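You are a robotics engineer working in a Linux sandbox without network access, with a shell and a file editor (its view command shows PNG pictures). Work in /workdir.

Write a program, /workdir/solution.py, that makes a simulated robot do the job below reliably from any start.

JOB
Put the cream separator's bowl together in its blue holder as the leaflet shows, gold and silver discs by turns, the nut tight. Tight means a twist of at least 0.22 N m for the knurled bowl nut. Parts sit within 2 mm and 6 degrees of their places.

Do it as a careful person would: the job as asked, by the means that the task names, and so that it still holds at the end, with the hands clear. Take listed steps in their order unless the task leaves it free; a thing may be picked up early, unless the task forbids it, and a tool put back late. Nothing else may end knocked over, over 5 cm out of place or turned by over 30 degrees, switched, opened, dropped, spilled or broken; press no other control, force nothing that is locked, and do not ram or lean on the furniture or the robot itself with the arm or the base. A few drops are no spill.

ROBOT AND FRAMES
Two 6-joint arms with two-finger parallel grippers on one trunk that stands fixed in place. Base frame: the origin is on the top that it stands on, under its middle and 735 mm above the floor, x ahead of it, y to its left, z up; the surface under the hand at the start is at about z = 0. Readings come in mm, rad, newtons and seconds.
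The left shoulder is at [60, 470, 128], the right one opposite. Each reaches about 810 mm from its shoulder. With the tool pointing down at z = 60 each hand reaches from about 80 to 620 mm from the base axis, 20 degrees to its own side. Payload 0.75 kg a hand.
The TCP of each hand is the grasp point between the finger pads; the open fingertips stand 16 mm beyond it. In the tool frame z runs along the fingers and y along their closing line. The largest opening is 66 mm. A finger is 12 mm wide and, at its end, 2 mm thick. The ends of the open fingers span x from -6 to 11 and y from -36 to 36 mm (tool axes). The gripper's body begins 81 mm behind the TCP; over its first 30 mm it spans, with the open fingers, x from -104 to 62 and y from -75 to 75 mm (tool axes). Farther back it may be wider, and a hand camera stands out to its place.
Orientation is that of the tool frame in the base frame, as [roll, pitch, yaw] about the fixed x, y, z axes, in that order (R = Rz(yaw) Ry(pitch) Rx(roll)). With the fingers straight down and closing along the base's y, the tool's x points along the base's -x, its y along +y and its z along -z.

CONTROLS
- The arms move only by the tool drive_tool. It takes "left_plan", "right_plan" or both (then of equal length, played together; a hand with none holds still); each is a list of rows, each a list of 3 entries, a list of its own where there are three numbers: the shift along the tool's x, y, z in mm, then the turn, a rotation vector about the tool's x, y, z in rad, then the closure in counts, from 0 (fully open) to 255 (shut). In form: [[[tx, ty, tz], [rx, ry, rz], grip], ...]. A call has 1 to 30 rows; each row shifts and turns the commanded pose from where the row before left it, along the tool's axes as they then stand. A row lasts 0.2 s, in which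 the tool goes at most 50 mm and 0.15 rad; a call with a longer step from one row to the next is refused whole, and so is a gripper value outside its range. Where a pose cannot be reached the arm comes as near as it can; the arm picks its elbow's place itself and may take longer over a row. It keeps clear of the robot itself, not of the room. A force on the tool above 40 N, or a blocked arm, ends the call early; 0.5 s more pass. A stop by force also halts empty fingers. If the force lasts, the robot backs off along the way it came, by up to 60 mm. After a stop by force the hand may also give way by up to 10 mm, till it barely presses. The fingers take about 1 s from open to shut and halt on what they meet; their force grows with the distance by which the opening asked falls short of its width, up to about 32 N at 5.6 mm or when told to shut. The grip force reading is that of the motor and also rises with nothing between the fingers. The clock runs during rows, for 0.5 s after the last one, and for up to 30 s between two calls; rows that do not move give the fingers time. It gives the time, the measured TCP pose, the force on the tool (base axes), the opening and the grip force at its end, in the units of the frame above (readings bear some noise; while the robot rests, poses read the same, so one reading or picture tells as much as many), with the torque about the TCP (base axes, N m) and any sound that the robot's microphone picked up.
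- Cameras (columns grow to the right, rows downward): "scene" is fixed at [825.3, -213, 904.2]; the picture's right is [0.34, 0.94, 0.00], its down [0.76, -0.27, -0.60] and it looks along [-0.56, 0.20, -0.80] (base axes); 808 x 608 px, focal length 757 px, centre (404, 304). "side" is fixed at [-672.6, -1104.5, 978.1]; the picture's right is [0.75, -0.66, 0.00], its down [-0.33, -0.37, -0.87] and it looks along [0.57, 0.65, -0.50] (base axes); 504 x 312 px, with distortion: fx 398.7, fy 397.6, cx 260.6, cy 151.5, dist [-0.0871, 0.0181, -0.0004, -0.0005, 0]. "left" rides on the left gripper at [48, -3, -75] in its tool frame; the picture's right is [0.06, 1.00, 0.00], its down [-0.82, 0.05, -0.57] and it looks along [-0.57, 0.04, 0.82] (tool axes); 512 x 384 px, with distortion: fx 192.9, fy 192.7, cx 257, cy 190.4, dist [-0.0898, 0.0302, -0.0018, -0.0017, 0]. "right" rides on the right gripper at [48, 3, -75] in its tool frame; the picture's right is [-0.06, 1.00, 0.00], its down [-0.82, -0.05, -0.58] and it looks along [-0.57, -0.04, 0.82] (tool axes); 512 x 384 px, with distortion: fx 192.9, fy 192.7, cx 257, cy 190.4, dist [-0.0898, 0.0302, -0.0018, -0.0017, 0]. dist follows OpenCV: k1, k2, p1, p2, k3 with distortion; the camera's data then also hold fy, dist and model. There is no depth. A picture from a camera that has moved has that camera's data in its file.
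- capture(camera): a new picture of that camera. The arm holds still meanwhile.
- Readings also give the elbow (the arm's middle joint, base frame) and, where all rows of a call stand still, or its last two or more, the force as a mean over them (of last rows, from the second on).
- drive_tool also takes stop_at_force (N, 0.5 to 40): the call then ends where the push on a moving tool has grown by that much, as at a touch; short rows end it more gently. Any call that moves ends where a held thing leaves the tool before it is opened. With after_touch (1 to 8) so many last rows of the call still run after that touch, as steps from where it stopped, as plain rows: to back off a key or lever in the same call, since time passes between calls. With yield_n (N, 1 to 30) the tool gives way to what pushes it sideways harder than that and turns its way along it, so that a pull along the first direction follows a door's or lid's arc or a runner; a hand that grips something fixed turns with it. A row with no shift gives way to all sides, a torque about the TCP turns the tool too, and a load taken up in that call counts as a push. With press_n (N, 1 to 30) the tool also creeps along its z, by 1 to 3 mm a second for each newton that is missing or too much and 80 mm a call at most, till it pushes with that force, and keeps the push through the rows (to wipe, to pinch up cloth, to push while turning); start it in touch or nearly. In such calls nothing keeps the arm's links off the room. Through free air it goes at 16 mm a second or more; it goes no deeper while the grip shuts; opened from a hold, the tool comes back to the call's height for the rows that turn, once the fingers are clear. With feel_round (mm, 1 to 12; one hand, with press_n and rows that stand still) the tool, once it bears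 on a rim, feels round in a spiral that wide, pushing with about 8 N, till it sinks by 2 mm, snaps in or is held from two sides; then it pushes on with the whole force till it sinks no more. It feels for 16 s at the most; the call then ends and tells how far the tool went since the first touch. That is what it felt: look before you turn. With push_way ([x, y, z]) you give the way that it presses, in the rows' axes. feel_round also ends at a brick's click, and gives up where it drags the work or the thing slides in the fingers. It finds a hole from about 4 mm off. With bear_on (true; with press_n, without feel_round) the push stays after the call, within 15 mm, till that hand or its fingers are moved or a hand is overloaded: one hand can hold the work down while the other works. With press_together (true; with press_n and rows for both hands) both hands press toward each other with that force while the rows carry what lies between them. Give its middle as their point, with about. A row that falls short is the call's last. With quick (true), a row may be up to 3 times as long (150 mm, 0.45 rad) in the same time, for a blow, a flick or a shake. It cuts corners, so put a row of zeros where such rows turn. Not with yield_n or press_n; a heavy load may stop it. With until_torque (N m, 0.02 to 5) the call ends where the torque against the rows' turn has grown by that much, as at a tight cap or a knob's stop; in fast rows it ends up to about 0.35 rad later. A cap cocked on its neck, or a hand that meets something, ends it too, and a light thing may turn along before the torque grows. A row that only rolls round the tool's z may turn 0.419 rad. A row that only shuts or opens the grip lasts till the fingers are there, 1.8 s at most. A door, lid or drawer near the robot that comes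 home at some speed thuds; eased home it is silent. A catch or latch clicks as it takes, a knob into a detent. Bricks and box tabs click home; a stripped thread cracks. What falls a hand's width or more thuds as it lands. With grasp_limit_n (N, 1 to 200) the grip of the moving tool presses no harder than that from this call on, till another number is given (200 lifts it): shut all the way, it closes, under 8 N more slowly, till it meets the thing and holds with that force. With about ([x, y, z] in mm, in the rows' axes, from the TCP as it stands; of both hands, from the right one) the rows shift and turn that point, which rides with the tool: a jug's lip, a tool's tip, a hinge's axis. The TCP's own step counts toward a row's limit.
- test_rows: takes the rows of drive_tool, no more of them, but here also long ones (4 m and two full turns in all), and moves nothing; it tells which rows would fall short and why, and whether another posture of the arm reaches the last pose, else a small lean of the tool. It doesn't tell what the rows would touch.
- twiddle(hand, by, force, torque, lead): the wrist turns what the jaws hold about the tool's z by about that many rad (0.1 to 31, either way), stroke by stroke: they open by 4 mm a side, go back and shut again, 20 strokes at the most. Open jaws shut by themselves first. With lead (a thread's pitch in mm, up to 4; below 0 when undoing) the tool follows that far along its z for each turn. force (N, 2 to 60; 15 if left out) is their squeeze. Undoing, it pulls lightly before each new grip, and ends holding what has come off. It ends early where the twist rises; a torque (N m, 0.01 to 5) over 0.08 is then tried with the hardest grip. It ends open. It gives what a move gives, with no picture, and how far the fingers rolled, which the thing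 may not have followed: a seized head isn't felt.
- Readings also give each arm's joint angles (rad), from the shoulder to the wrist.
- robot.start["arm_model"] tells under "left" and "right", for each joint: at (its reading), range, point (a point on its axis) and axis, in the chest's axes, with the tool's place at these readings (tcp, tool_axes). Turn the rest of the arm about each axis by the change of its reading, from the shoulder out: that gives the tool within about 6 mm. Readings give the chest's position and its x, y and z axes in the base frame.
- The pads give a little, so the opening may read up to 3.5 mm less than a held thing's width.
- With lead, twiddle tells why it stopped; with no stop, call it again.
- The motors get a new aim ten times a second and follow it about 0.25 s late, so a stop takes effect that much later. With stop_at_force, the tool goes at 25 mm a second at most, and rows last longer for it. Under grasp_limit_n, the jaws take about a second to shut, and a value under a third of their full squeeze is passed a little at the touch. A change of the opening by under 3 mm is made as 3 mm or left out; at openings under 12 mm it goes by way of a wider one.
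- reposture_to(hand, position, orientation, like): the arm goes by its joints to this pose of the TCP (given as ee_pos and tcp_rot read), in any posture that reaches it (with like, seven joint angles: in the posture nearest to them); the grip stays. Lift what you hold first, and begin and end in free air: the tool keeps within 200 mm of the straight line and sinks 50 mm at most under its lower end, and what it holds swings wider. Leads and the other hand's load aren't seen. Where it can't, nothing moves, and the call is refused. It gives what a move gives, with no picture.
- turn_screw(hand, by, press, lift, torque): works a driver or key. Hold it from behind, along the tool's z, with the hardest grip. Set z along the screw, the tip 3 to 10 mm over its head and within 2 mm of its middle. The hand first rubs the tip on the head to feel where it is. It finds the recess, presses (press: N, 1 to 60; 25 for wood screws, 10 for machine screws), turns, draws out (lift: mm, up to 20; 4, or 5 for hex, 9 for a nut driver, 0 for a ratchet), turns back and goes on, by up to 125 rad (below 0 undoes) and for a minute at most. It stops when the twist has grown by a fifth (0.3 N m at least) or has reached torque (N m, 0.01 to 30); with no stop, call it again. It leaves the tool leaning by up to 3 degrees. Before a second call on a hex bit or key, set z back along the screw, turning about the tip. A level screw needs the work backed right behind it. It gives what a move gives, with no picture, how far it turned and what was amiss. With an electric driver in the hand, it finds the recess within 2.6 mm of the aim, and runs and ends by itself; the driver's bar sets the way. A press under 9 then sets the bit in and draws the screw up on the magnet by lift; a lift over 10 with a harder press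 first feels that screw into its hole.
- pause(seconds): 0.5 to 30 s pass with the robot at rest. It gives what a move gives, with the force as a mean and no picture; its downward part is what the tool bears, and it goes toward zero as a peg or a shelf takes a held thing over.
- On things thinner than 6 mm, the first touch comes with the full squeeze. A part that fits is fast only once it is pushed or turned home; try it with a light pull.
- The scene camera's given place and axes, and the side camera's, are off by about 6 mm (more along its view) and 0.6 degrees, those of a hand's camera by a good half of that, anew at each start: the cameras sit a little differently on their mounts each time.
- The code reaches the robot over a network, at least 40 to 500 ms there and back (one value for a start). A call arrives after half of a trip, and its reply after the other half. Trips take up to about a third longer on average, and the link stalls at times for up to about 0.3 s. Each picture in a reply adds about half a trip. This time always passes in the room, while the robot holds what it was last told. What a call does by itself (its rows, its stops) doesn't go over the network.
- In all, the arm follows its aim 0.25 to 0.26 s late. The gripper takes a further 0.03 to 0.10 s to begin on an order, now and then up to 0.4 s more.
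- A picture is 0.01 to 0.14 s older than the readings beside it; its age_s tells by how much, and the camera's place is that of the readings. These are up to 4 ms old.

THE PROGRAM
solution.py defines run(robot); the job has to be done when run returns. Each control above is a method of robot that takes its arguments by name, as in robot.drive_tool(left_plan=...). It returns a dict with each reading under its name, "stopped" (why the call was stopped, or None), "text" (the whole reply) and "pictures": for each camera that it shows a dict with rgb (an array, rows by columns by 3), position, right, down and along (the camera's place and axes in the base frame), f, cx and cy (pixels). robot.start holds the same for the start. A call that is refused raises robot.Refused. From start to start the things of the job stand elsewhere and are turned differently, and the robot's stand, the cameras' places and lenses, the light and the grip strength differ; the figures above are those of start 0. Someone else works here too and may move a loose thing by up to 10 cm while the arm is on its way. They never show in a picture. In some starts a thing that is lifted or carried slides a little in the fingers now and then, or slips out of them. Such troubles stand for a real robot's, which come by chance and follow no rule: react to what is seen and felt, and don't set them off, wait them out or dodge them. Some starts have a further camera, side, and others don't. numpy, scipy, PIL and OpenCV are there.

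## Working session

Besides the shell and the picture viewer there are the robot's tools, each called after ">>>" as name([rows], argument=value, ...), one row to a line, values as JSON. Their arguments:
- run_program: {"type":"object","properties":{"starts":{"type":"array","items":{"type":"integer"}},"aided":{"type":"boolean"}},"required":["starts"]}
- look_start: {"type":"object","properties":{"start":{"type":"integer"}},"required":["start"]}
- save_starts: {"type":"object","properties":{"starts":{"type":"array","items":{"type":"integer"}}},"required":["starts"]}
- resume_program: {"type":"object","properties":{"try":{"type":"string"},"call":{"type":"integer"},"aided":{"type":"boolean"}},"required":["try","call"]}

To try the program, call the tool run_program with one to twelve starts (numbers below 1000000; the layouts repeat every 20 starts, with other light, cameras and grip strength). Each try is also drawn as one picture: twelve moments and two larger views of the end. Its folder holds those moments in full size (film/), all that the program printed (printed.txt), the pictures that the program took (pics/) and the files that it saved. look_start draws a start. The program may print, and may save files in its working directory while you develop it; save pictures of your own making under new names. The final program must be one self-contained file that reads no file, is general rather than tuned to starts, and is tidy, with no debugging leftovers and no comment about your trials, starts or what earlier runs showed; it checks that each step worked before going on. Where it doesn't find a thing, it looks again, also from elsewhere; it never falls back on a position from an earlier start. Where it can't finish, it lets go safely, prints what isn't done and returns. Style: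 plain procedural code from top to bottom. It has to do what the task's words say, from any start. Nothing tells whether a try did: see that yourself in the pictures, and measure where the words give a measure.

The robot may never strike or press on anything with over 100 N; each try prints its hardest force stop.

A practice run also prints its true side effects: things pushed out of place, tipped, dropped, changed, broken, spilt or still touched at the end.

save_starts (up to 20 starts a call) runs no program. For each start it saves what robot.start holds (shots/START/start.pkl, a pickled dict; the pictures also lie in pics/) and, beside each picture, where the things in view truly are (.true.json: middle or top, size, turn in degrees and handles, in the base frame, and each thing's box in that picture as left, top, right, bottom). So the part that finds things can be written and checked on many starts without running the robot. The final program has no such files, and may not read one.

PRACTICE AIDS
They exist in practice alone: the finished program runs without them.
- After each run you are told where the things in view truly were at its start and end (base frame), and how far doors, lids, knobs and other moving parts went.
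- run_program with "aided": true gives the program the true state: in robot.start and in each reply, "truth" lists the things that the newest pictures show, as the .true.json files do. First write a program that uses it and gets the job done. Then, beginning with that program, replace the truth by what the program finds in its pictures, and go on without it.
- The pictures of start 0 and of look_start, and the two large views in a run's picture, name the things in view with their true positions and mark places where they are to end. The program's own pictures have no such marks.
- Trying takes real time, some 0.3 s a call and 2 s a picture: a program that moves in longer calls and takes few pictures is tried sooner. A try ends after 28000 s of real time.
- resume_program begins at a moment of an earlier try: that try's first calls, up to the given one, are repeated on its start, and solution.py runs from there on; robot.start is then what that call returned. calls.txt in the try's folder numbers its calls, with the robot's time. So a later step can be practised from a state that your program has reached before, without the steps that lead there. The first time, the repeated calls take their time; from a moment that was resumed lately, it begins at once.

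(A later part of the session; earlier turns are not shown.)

```bash
cd /workdir; sed -n 1,620p solution.py
```

```text
"""Puts a cream separator's bowl together in its blue holder.

Lengths are in mm. The working frame has its origin on the table top under the holder's socket and
its axes along the parts board. Each arm is calibrated against that board through its hand camera,
and each part is measured in that camera before it is gripped, in the hand, and on its seat.
"""
import cv2
import numpy as np
from scipy.spatial.transform import Rotation

inv = np.linalg.inv
norm = np.linalg.norm
UP = np.array([0.0, 0.0, 1.0])
TOOL_DOWN = np.diag([-1.0, 1.0, -1.0])

# Half sections of the round parts, as (radius, height) from the underside round to the bore.
PROFILES = {
    "spindle": [(0, 11), (32.9, 11), (32.9, 19.1), (24.6, 19.1), (24.6, 23.4), (22.5, 25.1), (5.8, 25.1),
                (5.8, 107.5), (5, 109.2), (0, 109.2)],
    "ring": [(25, 0.7), (30, 0.7), (30, 4.7), (25, 4.7)],
    "distributor": [(6.1, 0), (24.2, 0), (24.2, 3.8), (14, 13.2), (10, 13.2), (10, 58.6), (9.1, 60.4), (6.1, 60.4)],
    "disc": [(10.3, 9), (25, 0), (25, 1.6), (15.1, 12.1), (10.3, 12.1)],
    "top disc": [(10.2, 9), (25, 0), (25, 1.9), (14.9, 12), (14.9, 26.1), (10.2, 26.1)],
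    "hood": [(6.1, 0), (30.5, 0), (30.5, 48.8), (20.1, 58.5), (20.1, 74.7), (6.1, 74.7)],
    "nut": [(5.8, 0), (10, 0), (10, 4), (16.4, 4), (16.4, 17.2), (5.8, 17.2)],
}
# The corners of a profile whose circles show as clear edges, and those by which a part is sought.
CREASES = {"spindle": (1, 2, 3, 4, 8), "ring": (1, 2, 3), "distributor": (2, 4, 6, 7), "disc": (2, 3, 4),
           "top disc": (2, 3, 4, 5), "hood": (1, 2, 3, 4, 5), "nut": (3, 4, 5)}
UNDERSIDE_CREASES = {"disc": (0, 1), "top disc": (0, 1), "nut": (0, 1), "distributor": (1,)}
MARKS = {"ring": [(2, 3)], "top disc": [(2, 4, 5)], "spindle": [(2, 4)], "hood": [(4, 5)], "disc": [(2, 3, 4)],
         "distributor": [(2,), (6, 7)], "nut": [(4, 5)]}
FACES = {"ring": (2, 3), "top disc": (2, 3), "spindle": (2, 3), "hood": (4, 5), "disc": (2, 3),
         "distributor": (2, 3), "nut": (4, 5)}
NAMES = {("ring", "red"): "ring", ("top disc", "blue"): "top disc", ("spindle", "silver"): "spindle",
         ("hood", "silver"): "hood", ("disc", "gold"): "gold disc", ("disc", "silver"): "silver disc",
         ("distributor", "silver"): "distributor", ("nut", "gold"): "nut", ("nut", "silver"): "nut"}
KINDS = {name: kind for (kind, _), name in NAMES.items()}
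STANDING_HEIGHTS = {"ring": (19.0, 9.0), "top disc": (26.0, 9.0), "disc": (26.0, 9.0)}
# How far from upright a part can come to lie: propped on something, on its side, or upside down.
TOPPLED_LEANS = {"spindle": (0.47, 1.87), "ring": (0.55,), "distributor": (1.81,), "disc": (0.7, 0.95, 2.65, np.pi),
                 "top disc": (0.7, 0.95, 1.97, 2.7, np.pi), "hood": (1.57, 1.94), "nut": (0.55, 1.57, np.pi)}
TOPPLED, UPSIDE_DOWN, CLEAR_FIT = 0.45, 2.4, 0.68
# The leans at which a part is let go, and the tilts of a grip by which one that is upside down can be turned over.
RELEASE_LEANS, TURNING_TILTS = (0.0, 0.35, 0.7, 0.9, 1.05, 1.16), (2.16, 2.24)

# How a part is held: the height on it, its width there, the place on the pads (tool x and z), the squeeze.
GRIPS = {"spindle": (72, 12, 3.5, 6, 30), "ring": (2.7, 28, 3.5, 11.5, 8), "distributor": (45, 20, 3.5, 9, 20),
         "disc": (1, 50, 3.5, 12.5, 15), "top disc": (21, 30, 3.5, 11, 20), "hood": (68, 40, 3.5, 10, 25),
         "nut": (11.5, 33, 0.0, 8.5, 25)}
UPSIDE_DOWN_GRIPS = {"top disc": GRIPS["disc"], "nut": (6.5, 33, 3.5, 12, 25)}
MOST_TILTS = {"nut": 0.01, "ring": 0.33}
# The leaflet's steps: the part, and the height of its seat over the spindle's foot.
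STEPS = [("spindle", 0.0), ("ring", 19.0), ("distributor", 24.7)]
STEPS += [(("gold disc", "silver disc")[k % 2], 30.2 + 4.47 * k) for k in range(8)]
STEPS += [("top disc", 66.0), ("hood", 23.8), ("nut", 98.5)]
# Heights over the spindle's foot: where a part first comes near something, and where it meets its fit.
ENTRIES = {"spindle": (11, 11), "ring": (95, 30), "distributor": (109, 109), "disc": (100, 76.5),
           "top disc": (100, 76.5), "hood": (70, 40), "nut": (109, 109)}
MOUTHS = {"disc": 9.0, "top disc": 9.0, "hood": 69.0}
FOOT_HALF, FOOT_HEIGHT, FOOT_CHAMFER, SPINDLE_STEP = 12.0, 11.0, 1.5, 25.1
# The nut: where it meets its thread, the wrist's stroke, the fingers' place and opening, the twists in N m.
THREAD_START, STROKE, NUT_OFFSET, NUT_RISE, NUT_CLEARANCE = 108.5, 5.3, 1.0, 2.5, 52.0
SNUG_TWIST, TIGHT_TWIST, AIMED_TWIST = 0.14, 0.22, 0.34

# The parts board, the holder on it, and the slope behind it where the leaflet stands.
BOARD_TOP, SOCKET_TOP = 9.0, 39.0
BOARD_MIDDLE, BOARD_HALF = np.array([10.0, 0.0]), np.array([150.0, 440.0])
HOLDER_OUTLINES = [(55, 70, 23.5), (52, 67, 27.2), (26.5, 26.5, 39.2), (14.4, 14.4, 39.2)]
HOLDER_BLOCKS = HOLDER_OUTLINES[:3]
# The board's pegs, rails and nests: middle, half size and top.
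RAILS = (80, -275, 36, 15, 19)
FIXTURES = [RAILS, (-50, -310, 4, 4, 17), (80, -170, 16.5, 16.5, 17)]
FIXTURES += [(x, y, 11, 11, 37) for x in (-85, 5, 95) for y in (170, 255, 340)]
LEAFLET_FOOT, LEAFLET_SLOPE, LEAFLET_HALF, TRUNK_HALF = 190.0, 0.36, 240.0, 45.0
# Where an arm looks for the holder, in the base frame: x, the distance from the middle, the heading.
FIRST_LOOKS = [(355, 170, 0.0), (330, 200, -0.6), (290, 170, 0.9), (370, 260, -0.3)]
# Where an arm looks over its side of the board: x, the distance from the middle, the heading.
SURVEYS = [[(130, 240, 0.2), (60, 330, 0.0), (0, 200, 0.0), (-70, 320, 0.0), (-120, 200, -0.1)],
           [(100, 400, 0.5), (100, 150, 0.6), (-20, 130, 1.0), (-130, 110, 0.9), (-130, 280, -1.0), (20, 330, -1.2)],
           [(-40, 350, -2.0), (-70, 320, 2.7), (-100, 200, 2.7), (-110, 100, 2.3)]]

# Corners of a shut finger in the tool frame: both ends of its tip, its inner edge, its outer edge.
FINGER = np.array([[8.4, 0.5, 16.9], [-1.2, 0.0, 15.6], [-20.1, 5.3, -35.1], [16.1, 19.5, -23.8]])
FINGER_OUTLINE = np.array([[8.4, 0.5, 16.9], [15, 17, -19], [15, 90, -19], [-30, 90, -60], [-30, 8, -62],
                           [-1.2, 0.0, 15.6]])
# Boxes round a shut finger and round the gripper's body, each by two opposite corners.
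FINGER_BOXES = np.array([[[-6, 0, 6], [11, 5, 16.5]], [[-10, 0, -8], [13, 12, 6]], [[-18, 0, -26], [17, 22, -8]],
                         [[-26, 0, -44], [25, 30, -26]], [[-30, 0, -81], [25, 42, -44]]])
BODY_BOXES = np.array([[[-104, -75, -111], [62, 75, -81]], [[-115, -80, -240], [70, 80, -111]],
                       [[35, -20, -81], [62, 20, -65]]])
FULL_OPENING, FINGERTIP, PAD_GIVE = 66.0, 16.3, 0.6

JOINTS = [0, 1, 3, 4, 5, 6]
# How far each joint trails its aim, and the least turn that is worth asking of it.
JOINT_PLAY = np.array([5.5, 10, 7, 1.5, 2, 4]) / 1000
JOINT_STILL = np.array([0.3, 0.3, 0.4, 0.8, 0.8, 3]) / 1000
TRAVEL_HEIGHT = 150.0
# What is unknown about an arm: its joints' zeros, its stand's place and its camera's place.
ARM_SPREAD = np.array([0.025, 0.012, 0.015, 0.045, 0.04, 0.045, 20, 20, 4, 0.005, 0.005, 0.04,
                       2.5, 2.5, 4.5, 0.006, 0.006, 0.006])
SIGHT_SPREAD = np.array([0.2, 0.2, 0.2, 0.001, 0.001, 0.001])


class Failure(Exception):
    """The job cannot be finished."""


class Trouble(Failure):
    """A step has gone amiss, and may be tried again."""


# ---------------------------------------------------------------- poses

def turn(vector):
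    return cv2.Rodrigues(np.asarray(vector, float))[0]


def turn_of(matrix):
    return Rotation.from_matrix(matrix).as_rotvec()


def pose(place, axes=np.eye(3)):
    result = np.eye(4)
    result[:3, :3], result[:3, 3] = axes, place
    return result


def squared(axes):
    u, _, vt = np.linalg.svd(np.asarray(axes, float))
    return u @ vt


def twist(six):
    return pose(six[:3], turn(six[3:]))


def twist_of(frame):
    return np.r_[frame[:3, 3], turn_of(frame[:3, :3])]


def carry(frame, points):
    return points @ frame[:3, :3].T + frame[:3, 3]


def lean_of(frame):
    return np.arccos(np.clip(frame[2, 2], -1, 1))


def turn_between(a, b):
    axis = np.cross(a, b)
    return turn(axis / max(norm(axis), 1e-9) * np.arctan2(norm(axis), a @ b))


def hand_axes(heading, tilt):
    """Fingers down and leaning by tilt toward the heading, the camera on the other side."""
    return turn(heading * UP) @ turn([0, -tilt, 0]) @ TOOL_DOWN


def heading_of(hand):
    return np.arctan2(-hand[0, 1], hand[1, 1])


def raised(frame, height):
    return pose(height * UP) @ frame


def wrapped(angle, period=2 * np.pi):
    return (angle + period / 2) % period - period / 2


def slopes(function, at, step=1e-3):
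    base = function(at)
    return base, np.stack([(function(at + step * e) - base) / step for e in np.eye(len(at))], -1)


# ---------------------------------------------------------------- the arms' geometry

def given_camera(pic):
    return pose(pic["position"], squared(np.array([pic["right"], pic["down"], pic["along"]]).T))


def given_tool(reply, name):
    return pose(reply[name + "_ee_pos"], Rotation.from_euler("xyz", reply[name + "_tcp_rot"]).as_matrix())


def make_arm(start, name):
    model = start["arm_model"][name]
    chest = np.array([0, 0, start["chest position"][2]])
    axes = np.array(model["axis"])[JOINTS]
    mount = inv(given_tool(start, name)) @ given_camera(start["pictures"][name])
    arm = {"name": name, "at": np.array(model["at"])[JOINTS], "range": np.array(model["range"])[JOINTS],
           "axis": axes / norm(axes, axis=1)[:, None], "point": np.array(model["point"])[JOINTS] + chest,
           "home": pose(model["tcp"] + chest, squared(np.array(model["tool_axes"]).T)),
           "mount": mount, "mount_errors": [], "lens": mount, "stand": np.eye(4), "shift": np.eye(4),
           "errors": np.zeros(len(ARM_SPREAD)), "doubt": np.eye(len(ARM_SPREAD)), "sights": [],
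           "q": np.array(model["at"])[JOINTS], "lag": np.zeros(6), "play": JOINT_PLAY.copy(),
           "grip": 0, "held": None}
    take_readings(arm, start)
    return arm


def forward(arm, q):
    """The tool's pose as the robot reckons it, and how it changes with each joint."""
    frame, axes, points = np.eye(4), [], []
    for axis, point, angle in zip(arm["axis"], arm["point"], q - arm["at"]):
        axes.append(frame[:3, :3] @ axis)
        points.append(carry(frame, point))
        swing = turn(axis * angle)
        frame = frame @ pose(point - swing @ point, swing)
    frame = frame @ arm["home"]
    return frame, np.vstack([np.cross(axes, frame[:3, 3] - np.array(points)).T, np.array(axes).T])


def inverse(arm, goal, q):
    weights = np.array([1, 1, 1, 200, 200, 200.0])
    for _ in range(40):
        frame, jacobian = forward(arm, q)
        miss = weights * np.r_[goal[:3, 3] - frame[:3, 3], turn_of(goal[:3, :3] @ frame[:3, :3].T)]
        if norm(miss) < 0.005:
            return q
        jacobian = jacobian * weights[:, None]
        step = np.linalg.solve(jacobian.T @ jacobian + np.eye(6), jacobian.T @ miss)
        q = q + step * min(1, 0.4 / np.abs(step).max())
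    return None


def refine(arm, tool, angles):
    """Sets the arm's joint angles by the tool's pose, which is read more finely than they are."""
    refined = inverse(arm, tool, angles)
    arm["q"] = angles if refined is None else refined


def take_readings(arm, reply):
    arm["read"] = given_tool(reply, arm["name"])
    arm["width"], arm["push"] = reply[arm["name"] + "_width"], reply[arm["name"] + "_ft_force"][2]
    bias = twist(np.mean(arm["mount_errors"], axis=0)) if arm["mount_errors"] else np.eye(4)
    refine(arm, arm["read"] @ bias, np.array(reply[arm["name"] + "_joint angles"])[JOINTS])


def camera_at(arm, q, errors):
    e = errors * ARM_SPREAD
    return twist(e[6:12]) @ arm["stand"] @ forward(arm, q + e[:6])[0] @ arm["mount"] @ twist(e[12:])


def hand_at(arm):
    """Where the hand truly is."""
    return arm["shift"] @ camera_at(arm, arm["q"], arm["errors"]) @ inv(arm["lens"])


def joints_for(arm, hand, q):
    """The joint readings at which the hand truly has this pose, or None if it is out of reach."""
    e = arm["errors"] * ARM_SPREAD
    camera = inv(arm["shift"] @ twist(e[6:12]) @ arm["stand"]) @ hand @ arm["lens"]
    q = inverse(arm, camera @ inv(arm["mount"] @ twist(e[12:])), q + e[:6])
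    if q is None:
        return None
    q = q - e[:6]
    inside = np.all(q > arm["range"][:, 0] + 0.05) and np.all(q < arm["range"][:, 1] - 0.05)
    return q if inside and q[2] > 0.42 else None


def shoulder_of(arm):
    return carry(twist((arm["errors"] * ARM_SPREAD)[6:12]) @ arm["stand"], arm["point"][1])


def heading_to(arm, place):
    way = place[:2] - shoulder_of(arm)[:2]
    return np.arctan2(way[1], way[0])


def posture_for(arm, hand):
    """Like joints_for, from a plain posture that points at the pose."""
    heading = heading_to(arm, hand[:3, 3])
    roll = wrapped(heading_of(hand) - heading)
    sign = arm["axis"][0, 2]
    return joints_for(arm, hand, np.array([sign * heading, 0.3, 1.2, 0.0, 1.5, -sign * roll]))


# ---------------------------------------------------------------- edges of the models

def radius_of(kind):
    return max(radius for radius, _ in PROFILES[kind])


def height_of(kind):
    return max(height for _, height in PROFILES[kind])


def line(a, b, spacing):
    a, b = np.asarray(a, float), np.asarray(b, float)
    count = max(1, round(norm(b - a) / spacing))
    along = (np.arange(count)[:, None] + 0.5) / count
    return np.hstack([a + along * (b - a), np.tile((b - a) / norm(b - a), (count, 1))])


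def circle(radius, height):
    count = int(np.clip(3 * radius, 24, 64))
    cos, sin = np.cos(np.arange(count) * 2 * np.pi / count), np.sin(np.arange(count) * 2 * np.pi / count)
    return np.c_[radius * cos, radius * sin, np.full(count, height), -sin, cos, np.zeros(count)]


def rectangle(half_x, half_y, height, spacing):
    corners = [(half_x, half_y, height), (-half_x, half_y, height), (-half_x, -half_y, height),
               (half_x, -half_y, height)]
    return np.vstack([line(corners[k - 1], corners[k], spacing) for k in range(4)])


def carry_edges(frame, edges):
    """Edges are rows of a point and the direction of the edge there."""
    return np.hstack([carry(frame, edges[:, :3]), edges[:, 3:] @ frame[:3, :3].T])


def block_hides(block, points, eye):
    corner = np.array(block) - 0.05
    way = eye - points + 1e-9
    low, high = (corner * [-1, -1, 0] - points) / way, (corner - points) / way
    enter, leave = np.minimum(low, high).max(1), np.maximum(low, high).min(1)
    return (leave > enter) & (leave > 0) & (enter < 1)


def part_hides(kind, frame, points, eye):
    profile = PROFILES[kind]
    points, eye = carry(inv(frame), points), carry(inv(frame), eye)
    length = norm(eye - points, axis=1)
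    way = (eye - points) / length[:, None]
    hidden = np.zeros(len(points), bool)
    for (r0, z0), (r1, z1) in zip(profile, profile[1:] + profile[:1]):
        if z0 == z1:
            t = (z0 - points[:, 2]) / (way[:, 2] + 1e-12)
            radius = norm(points[:, :2] + t[:, None] * way[:, :2], axis=1)
            hidden |= (t > 0.3) & (t < length) & (radius > min(r0, r1)) & (radius < max(r0, r1))
        elif r0 or r1:
            slope = (r1 - r0) / (z1 - z0)
            radius, widening = r0 + slope * (points[:, 2] - z0), slope * way[:, 2]
            a = (way[:, :2] ** 2).sum(1) - widening ** 2 + 1e-12
            b = (points[:, :2] * way[:, :2]).sum(1) - radius * widening
            square = b * b - a * ((points[:, :2] ** 2).sum(1) - radius ** 2)
            for sign in (-1, 1):
                t = (sign * np.sqrt(np.maximum(square, 0)) - b) / a
                z = points[:, 2] + t * way[:, 2]
                hidden |= (square > 0) & (t > 0.3) & (t < length) & (z > min(z0, z1)) & (z < max(z0, z1))
    return hidden


def part_edges(kind, frame, eye):
    """The circles and outlines of a part that an eye sees, in the part's own frame."""
    profile = PROFILES[kind]
    x, y, z = carry(inv(frame), eye)
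    edges = [circle(*profile[k]) for k in CREASES[kind] + (UNDERSIDE_CREASES.get(kind, ()) if z < 0 else ())]
    for (r0, z0), (r1, z1) in zip(profile, profile[1:]):
        cos = (r0 + (r1 - r0) * (z - z0) / (z1 - z0)) / max(np.hypot(x, y), 1e-6) if z1 - z0 > 4 else 1
        if abs(cos) < 1:
            for angle in np.arctan2(y, x) + np.arccos(cos) * np.array([-1, 1]):
                out = np.array([np.cos(angle), np.sin(angle), 0])
                edges.append(line(r0 * out + z0 * UP, r1 * out + z1 * UP, 2.5))
    edges = np.vstack(edges)
    return edges[~part_hides(kind, np.eye(4), edges[:, :3], np.array([x, y, z]))]


def unhidden(edges, frame, eye, things):
    """Leaves out the edges that lie behind the holder or behind one of the things."""
    points = carry(frame, edges[:, :3])
    hidden = np.zeros(len(points), bool)
    for block in HOLDER_BLOCKS:
        hidden |= block_hides(block, points, eye)
    rays = (points - eye) / norm(points - eye, axis=1)[:, None]
    for kind, place in things:
        radius, height = radius_of(kind), height_of(kind)
        near = norm(np.cross(carry(place, height / 2 * UP) - eye, rays), axis=1) < np.hypot(radius, height / 2)
        if near.any():
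            hidden[near] |= part_hides(kind, place, points[near], eye)
    return edges[~hidden]


def board_edges(eye, things):
    edges = [rectangle(*outline, 3.0) for outline in HOLDER_OUTLINES]
    edges.append(rectangle(*BOARD_HALF, BOARD_TOP, 8.0) + np.r_[BOARD_MIDDLE, 0, 0, 0, 0])
    return unhidden(np.vstack(edges), np.eye(4), eye, things)


def finger_points(points, width, side):
    return (points + [0, width / 2, 0]) * [1, side, 1]


def finger_edges(width):
    edges = []
    for side in (-1, 1):
        a, b, c, d = finger_points(FINGER, width, side)
        edges += [line(0.85 * a + 0.15 * b, 0.15 * a + 0.85 * b, 0.9), line(0.97 * b + 0.03 * c, c, 2.0),
                  line(0.94 * a + 0.06 * d, d, 1.8)]
    return np.vstack(edges)


# ---------------------------------------------------------------- fitting models to pictures

def project(pic, points):
    depth = np.maximum(points[..., 2], 1.0)
    x, y = np.clip(points[..., 0] / depth, -4, 4), np.clip(points[..., 1] / depth, -4, 4)
    k1, k2, p1, p2, k3 = map(float, pic.get("dist", np.zeros(5)))
    r2 = x * x + y * y
    scale = 1 + r2 * (k1 + r2 * (k2 + r2 * k3))
    return np.stack([pic["f"] * (x * scale + 2 * p1 * x * y + p2 * (r2 + 2 * x * x)) + pic["cx"],
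                     pic.get("fy", pic["f"]) * (y * scale + p1 * (r2 + 2 * y * y) + 2 * p2 * x * y) + pic["cy"]], -1)


def on_plane(pic, pixels, height):
    """Where the rays through these pixels meet a level plane."""
    lens = np.array([[pic["f"], 0, pic["cx"]], [0, pic.get("fy", pic["f"]), pic["cy"]], [0, 0, 1]])
    flat = cv2.undistortPoints(np.array(pixels, float).reshape(-1, 1, 2), lens,
                               np.array(pic.get("dist", np.zeros(5)), float)).reshape(-1, 2)
    rays = np.c_[flat, np.ones(len(flat))] @ pic["pose"][:3, :3].T
    eye = pic["pose"][:3, 3]
    return eye + rays * ((height - eye[2]) / np.minimum(rays[:, 2:], -1e-3))


def in_picture(pic, points, directions):
    """Pixels and edge normals of points in the camera's frame, and whether each can be seen."""
    pixels = project(pic, points)
    along = project(pic, points + 0.1 * directions) - pixels
    along /= norm(along, axis=-1, keepdims=True) + 1e-12
    rows, columns = pic["clear"].shape
    clear = pic["clear"][np.clip(pixels[..., 1] + 0.5, 0, rows - 1).astype(int),
                         np.clip(pixels[..., 0] + 0.5, 0, columns - 1).astype(int)]
    return pixels, np.stack([-along[..., 1], along[..., 0]], -1), clear & (points[..., 2] > 10)


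def prepare(pic, frame, outlines=()):
    """A picture with its camera's pose, ready for fitting; outlines are pixels to be left out."""
    covered = np.zeros(pic["rgb"].shape[:2], np.uint8)
    for outline in outlines:
        cv2.fillPoly(covered, [np.clip(outline, -4000, 4000).round().astype(np.int32)], 1)
    covered[[0, -1]] = covered[:, [0, -1]] = 1
    tones = 0.5 * pic["rgb"].astype(np.float32) + 45 * np.log(pic["rgb"].astype(np.float32) + 30)
    return dict(pic, pose=frame, clear=cv2.dilate(covered, np.ones((7, 7), np.uint8)) == 0,
                tones=cv2.GaussianBlur(tones, (0, 0), 0.7), maps={})


def red_only(pic):
    """The picture with no edges but those of red things."""
    red, green, blue = np.moveaxis(pic["rgb"].astype(np.float32), 2, 0)
    redness = cv2.GaussianBlur(np.maximum(0.9 * red - np.maximum(green, blue), 0), (0, 0), 0.7)
    return dict(pic, tones=np.dstack([redness, 0 * red, 0 * red]), maps={})


def sample(image, pixels):
    table = pixels.reshape(len(pixels), -1, 2).astype(np.float32)
    values = cv2.remap(image, table[..., 0], table[..., 1], cv2.INTER_CUBIC, borderMode=cv2.BORDER_REPLICATE)
    return values.reshape(pixels.shape[:-1] + (3,))


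def edge_maps(pic, blur):
    """How clearly each pixel lies on an edge, in hundredths, for each of eight directions of the normal."""
    if blur not in pic["maps"]:
        smooth = cv2.GaussianBlur(pic["tones"], (0, 0), 0.8)
        gx, gy = cv2.Sobel(smooth, cv2.CV_32F, 1, 0) / 8, cv2.Sobel(smooth, cv2.CV_32F, 0, 1) / 8
        normals = np.float32([(np.cos(k * np.pi / 8), np.sin(k * np.pi / 8)) for k in range(8)])
        slope = [norm(gx * cos + gy * sin, axis=2) for cos, sin in normals]
        maps = (cv2.GaussianBlur(np.clip((slope[k] - slope[k - 4]) / 7, -0.6, 1), (0, 0), blur) for k in range(8))
        pic["maps"][blur] = np.stack([np.round(100 * one).astype(np.int8) for one in maps])
    return pic["maps"][blur]


def shifted(frame, shifts):
    frames = np.tile(frame, (len(shifts), 1, 1))
    frames[:, :3, 3] += shifts
    return frames


def scan(pic, edges, frames, blur):
    """For each of these poses of the edges: their summed match with the picture, and how many are in view."""
    maps, edges = edge_maps(pic, blur), edges.astype(np.float32)
    totals, counts = [], []
    for chunk in np.array_split(frames, 1 + len(frames) * len(edges) // 30000):
        chunk = (inv(pic["pose"]) @ chunk).astype(np.float32)
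        axes = chunk[:, :3, :3].transpose(0, 2, 1)
        pixels, normals, clear = in_picture(pic, edges[:, :3] @ axes + chunk[:, None, :3, 3], edges[:, 3:] @ axes)
        sector = np.round(np.arctan2(normals[..., 1], normals[..., 0]) * 8 / np.pi).astype(int) % 8
        cell = np.where(clear[..., None], pixels + 0.5, 0).astype(int)
        totals.append((maps[sector, cell[..., 1], cell[..., 0]] * clear).sum(1) / 100)
        counts.append(clear.sum(1))
    return np.concatenate(totals), np.concatenate(counts)


def nearest_edges(pic, pixels, normals, reach):
    """How far along each normal the picture has an edge, and how clear that edge is."""
    steps = np.arange(-reach - 1, reach + 1.01, 0.5)
    rays = pixels[:, None] + steps[:, None] * normals[:, None]
    tones = sum(sample(pic["tones"], rays + side * normals[:, None, ::-1] * [1, -1]) for side in (-1, 0, 1)) / 3
    slope, steps = norm(tones[:, 2:] - tones[:, :-2], axis=2), steps[1:-1]
    peak = (slope[:, 1:-1] >= slope[:, :-2]) & (slope[:, 1:-1] > slope[:, 2:])
    merit = peak * np.minimum(slope[:, 1:-1], 20) * np.exp(-(steps[1:-1] / reach) ** 2)
    best, rows = merit.argmax(1) + 1, np.arange(len(pixels))
    before, top, after = slope[rows, best - 1], slope[rows, best], slope[rows, best + 1]
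    offset = steps[best] + np.clip(0.25 * (before - after) / np.minimum(before - 2 * top + after, -1e-6), -0.5, 0.5)
    return offset, np.clip((top - 3) / 8, 0, 1) * peak.any(1)


def fit(pics, edges_seen, placed, start, reaches=(4, 3, 2, 2, 1.5, 1.5)):
    """Fits the pose placed(u) of a model to pictures; u is expected to be about 0 +- 1.

    Gives u, the information that the pictures hold about it, the share of the model's edges in view
    that were found, and their number.
    """
    u = np.array(start, float)
    for reach in reaches:
        frame, rows, offsets, trust = placed(u), [], [], []
        for pic in pics:
            edges = edges_seen(frame, pic["pose"][:3, 3])
            view = inv(pic["pose"])
            pixels, normals, clear = in_picture(pic, *np.hsplit(carry_edges(view @ frame, edges), 2))
            if clear.any():
                points, normals = edges[clear, :3], normals[clear]
                offset, clarity = nearest_edges(pic, pixels[clear], normals, reach)
                rows.append(slopes(lambda v: (project(pic, carry(view @ placed(v), points)) * normals).sum(1), u)[1])
                offsets.append(offset)
                trust.append(clarity)
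        if not rows:
            return u, np.zeros((len(u), len(u))), 0.0, 0
        rows, offsets, trust, step = np.vstack(rows), np.concatenate(offsets), np.concatenate(trust), 0 * u
        for _ in range(5):
            weights = trust / (1 + ((offsets - rows @ step) / (0.25 * reach)) ** 2) / (0.5 * reach) ** 2
            information = rows.T @ (weights[:, None] * rows)
            step = np.linalg.solve(information + np.eye(len(u)), rows.T @ (weights * offsets) - u)
        u = u + step
    return u, information, np.mean(trust * (np.abs(offsets - rows @ step) < 0.8)), len(offsets)


def grid(*axes):
    return np.stack(np.meshgrid(*axes, indexing="ij"), -1).reshape(-1, len(axes))


def span(half, step):
    count = int(half / step)
    return step * np.arange(-count, count + 1)


# ---------------------------------------------------------------- calibration

def locate_fingers(arm, pics):
    """Finds where the hand camera sits relative to the fingers, which it has in view."""
    pics = [prepare(pic, np.eye(4)) for pic in pics]
    edges, spread = finger_edges(arm["width"]), ARM_SPREAD[12:]
    shifts = grid(span(8, 1), span(8, 1), span(14, 2))
    best = shifts[np.argmax(sum(scan(pic, edges, shifted(inv(arm["mount"]), -shifts), 1.0)[0] for pic in pics))]
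    u, _, support, _ = fit(pics, lambda frame, eye: edges, lambda v: inv(arm["mount"] @ twist(v * spread)),
                           np.r_[best, 0, 0, 0] / spread)
    if support < 0.6:
        raise Trouble(f"the {arm['name']} fingers were not found in their camera")
    arm["lens"] = arm["mount"] @ twist(u * spread)


def calibrate(arm):
    """Fits the arm's errors to all the camera poses that were measured on the board."""
    errors = arm["errors"]
    for _ in range(3 if len(arm["sights"]) < 6 else 1):
        information, pull = np.eye(len(errors)), -errors
        for q, camera, root in arm["sights"]:
            miss, rows = slopes(lambda e: root @ twist_of(inv(camera) @ camera_at(arm, q, e)), errors)
            weight = 1 / (1 + miss @ miss / 30)
            information, pull = information + weight * rows.T @ rows, pull - weight * rows.T @ miss
        errors = errors + np.linalg.solve(information, pull)
    arm["errors"], arm["doubt"] = errors, inv(information)


def find_camera(arm, pic, things):
    """The camera's pose by the board and the holder, and its weights. None if they do not show well."""
    guess = pic["pose"]
    _, rows = slopes(lambda e: twist_of(inv(guess) @ camera_at(arm, arm["q"], e)), arm["errors"])
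    root = np.linalg.cholesky(rows @ arm["doubt"] @ rows.T + np.diag(2 * SIGHT_SPREAD) ** 2)
    edges = board_edges(guess[:3, 3], things)

    def placed(u):
        return guess @ inv(twist(root @ u)) @ inv(guess)

    starts, reaches = [np.zeros(6)], (3, 2, 1.5, 1.5)
    if norm(root[:3]) + 200 * norm(root[3:]) > 4:
        steps = span(1.5 * norm(root[:3]) + 10, 3)
        shifts = grid(steps, steps, [0.0])
        tries = []
        for u in np.random.default_rng(0).normal(size=(24, 6)):
            totals, counts = scan(pic, edges[::4], shifted(placed(u), shifts), 2.0)
            scores = totals / (counts + 20)
            moved = pose(shifts[scores.argmax()]) @ placed(u)
            tries.append((scores.max(), np.linalg.solve(root, twist_of(inv(guess) @ inv(moved) @ guess))))
        starts = [u for _, u in sorted(tries, key=lambda t: -t[0])[:4]]
        reaches = (8, 6, 4, 3, 2, 2, 1.5, 1.5)
    u, information, support, count = max((fit([pic], lambda frame, eye: edges, placed, u, reaches) for u in starts),
                                         key=lambda result: result[2])
    if support < 0.5 or count < 60:
        return None
    scatter = root @ inv(information / 4 + 1e-3 * np.eye(6)) @ root.T + np.diag(SIGHT_SPREAD) ** 2
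    return guess @ twist(root @ u), np.linalg.cholesky(inv(scatter)).T



# ---------------------------------------------------------------- room for the hand

def skin(kind):
    corners = np.array(PROFILES[kind], float)
    rims = np.vstack([np.linspace(a, b, 2 + int(norm(b - a) / 8)) for a, b in zip(corners, corners[1:])])
    foot = [rectangle(FOOT_HALF, FOOT_HALF, FOOT_CHAMFER / 2, 6.0)] if kind == "spindle" else []
    return np.vstack([circle(radius, height)[::2] for radius, height in rims] + foot)[:, :3]


def things_in(cell, without=None):
    return [(part["kind"], part["frame"]) for part in cell["parts"] if part is not without]


def is_over(fixture, place, margin=0.0):
    return np.all(np.abs(place[:2] - fixture[:2]) < np.maximum(fixture[2:4], 10) + margin)


def obstacles(cell, without=None):
    """Points on the trunk and on all that the board bears, but for one part and the fixture that it stands on."""
    points = [rectangle(*block, 6.0)[:, :3] for block in HOLDER_BLOCKS]
    trunk = cell["arms"][0]["stand"]
    points += [carry(trunk, rectangle(TRUNK_HALF, TRUNK_HALF, z, 30.0)[:, :3]) for z in range(30, 300, 40)]
    for fixture in FIXTURES:
        if without is None or without["frame"][2, 3] > 30 or not is_over(fixture, without["frame"][:3, 3]):
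```

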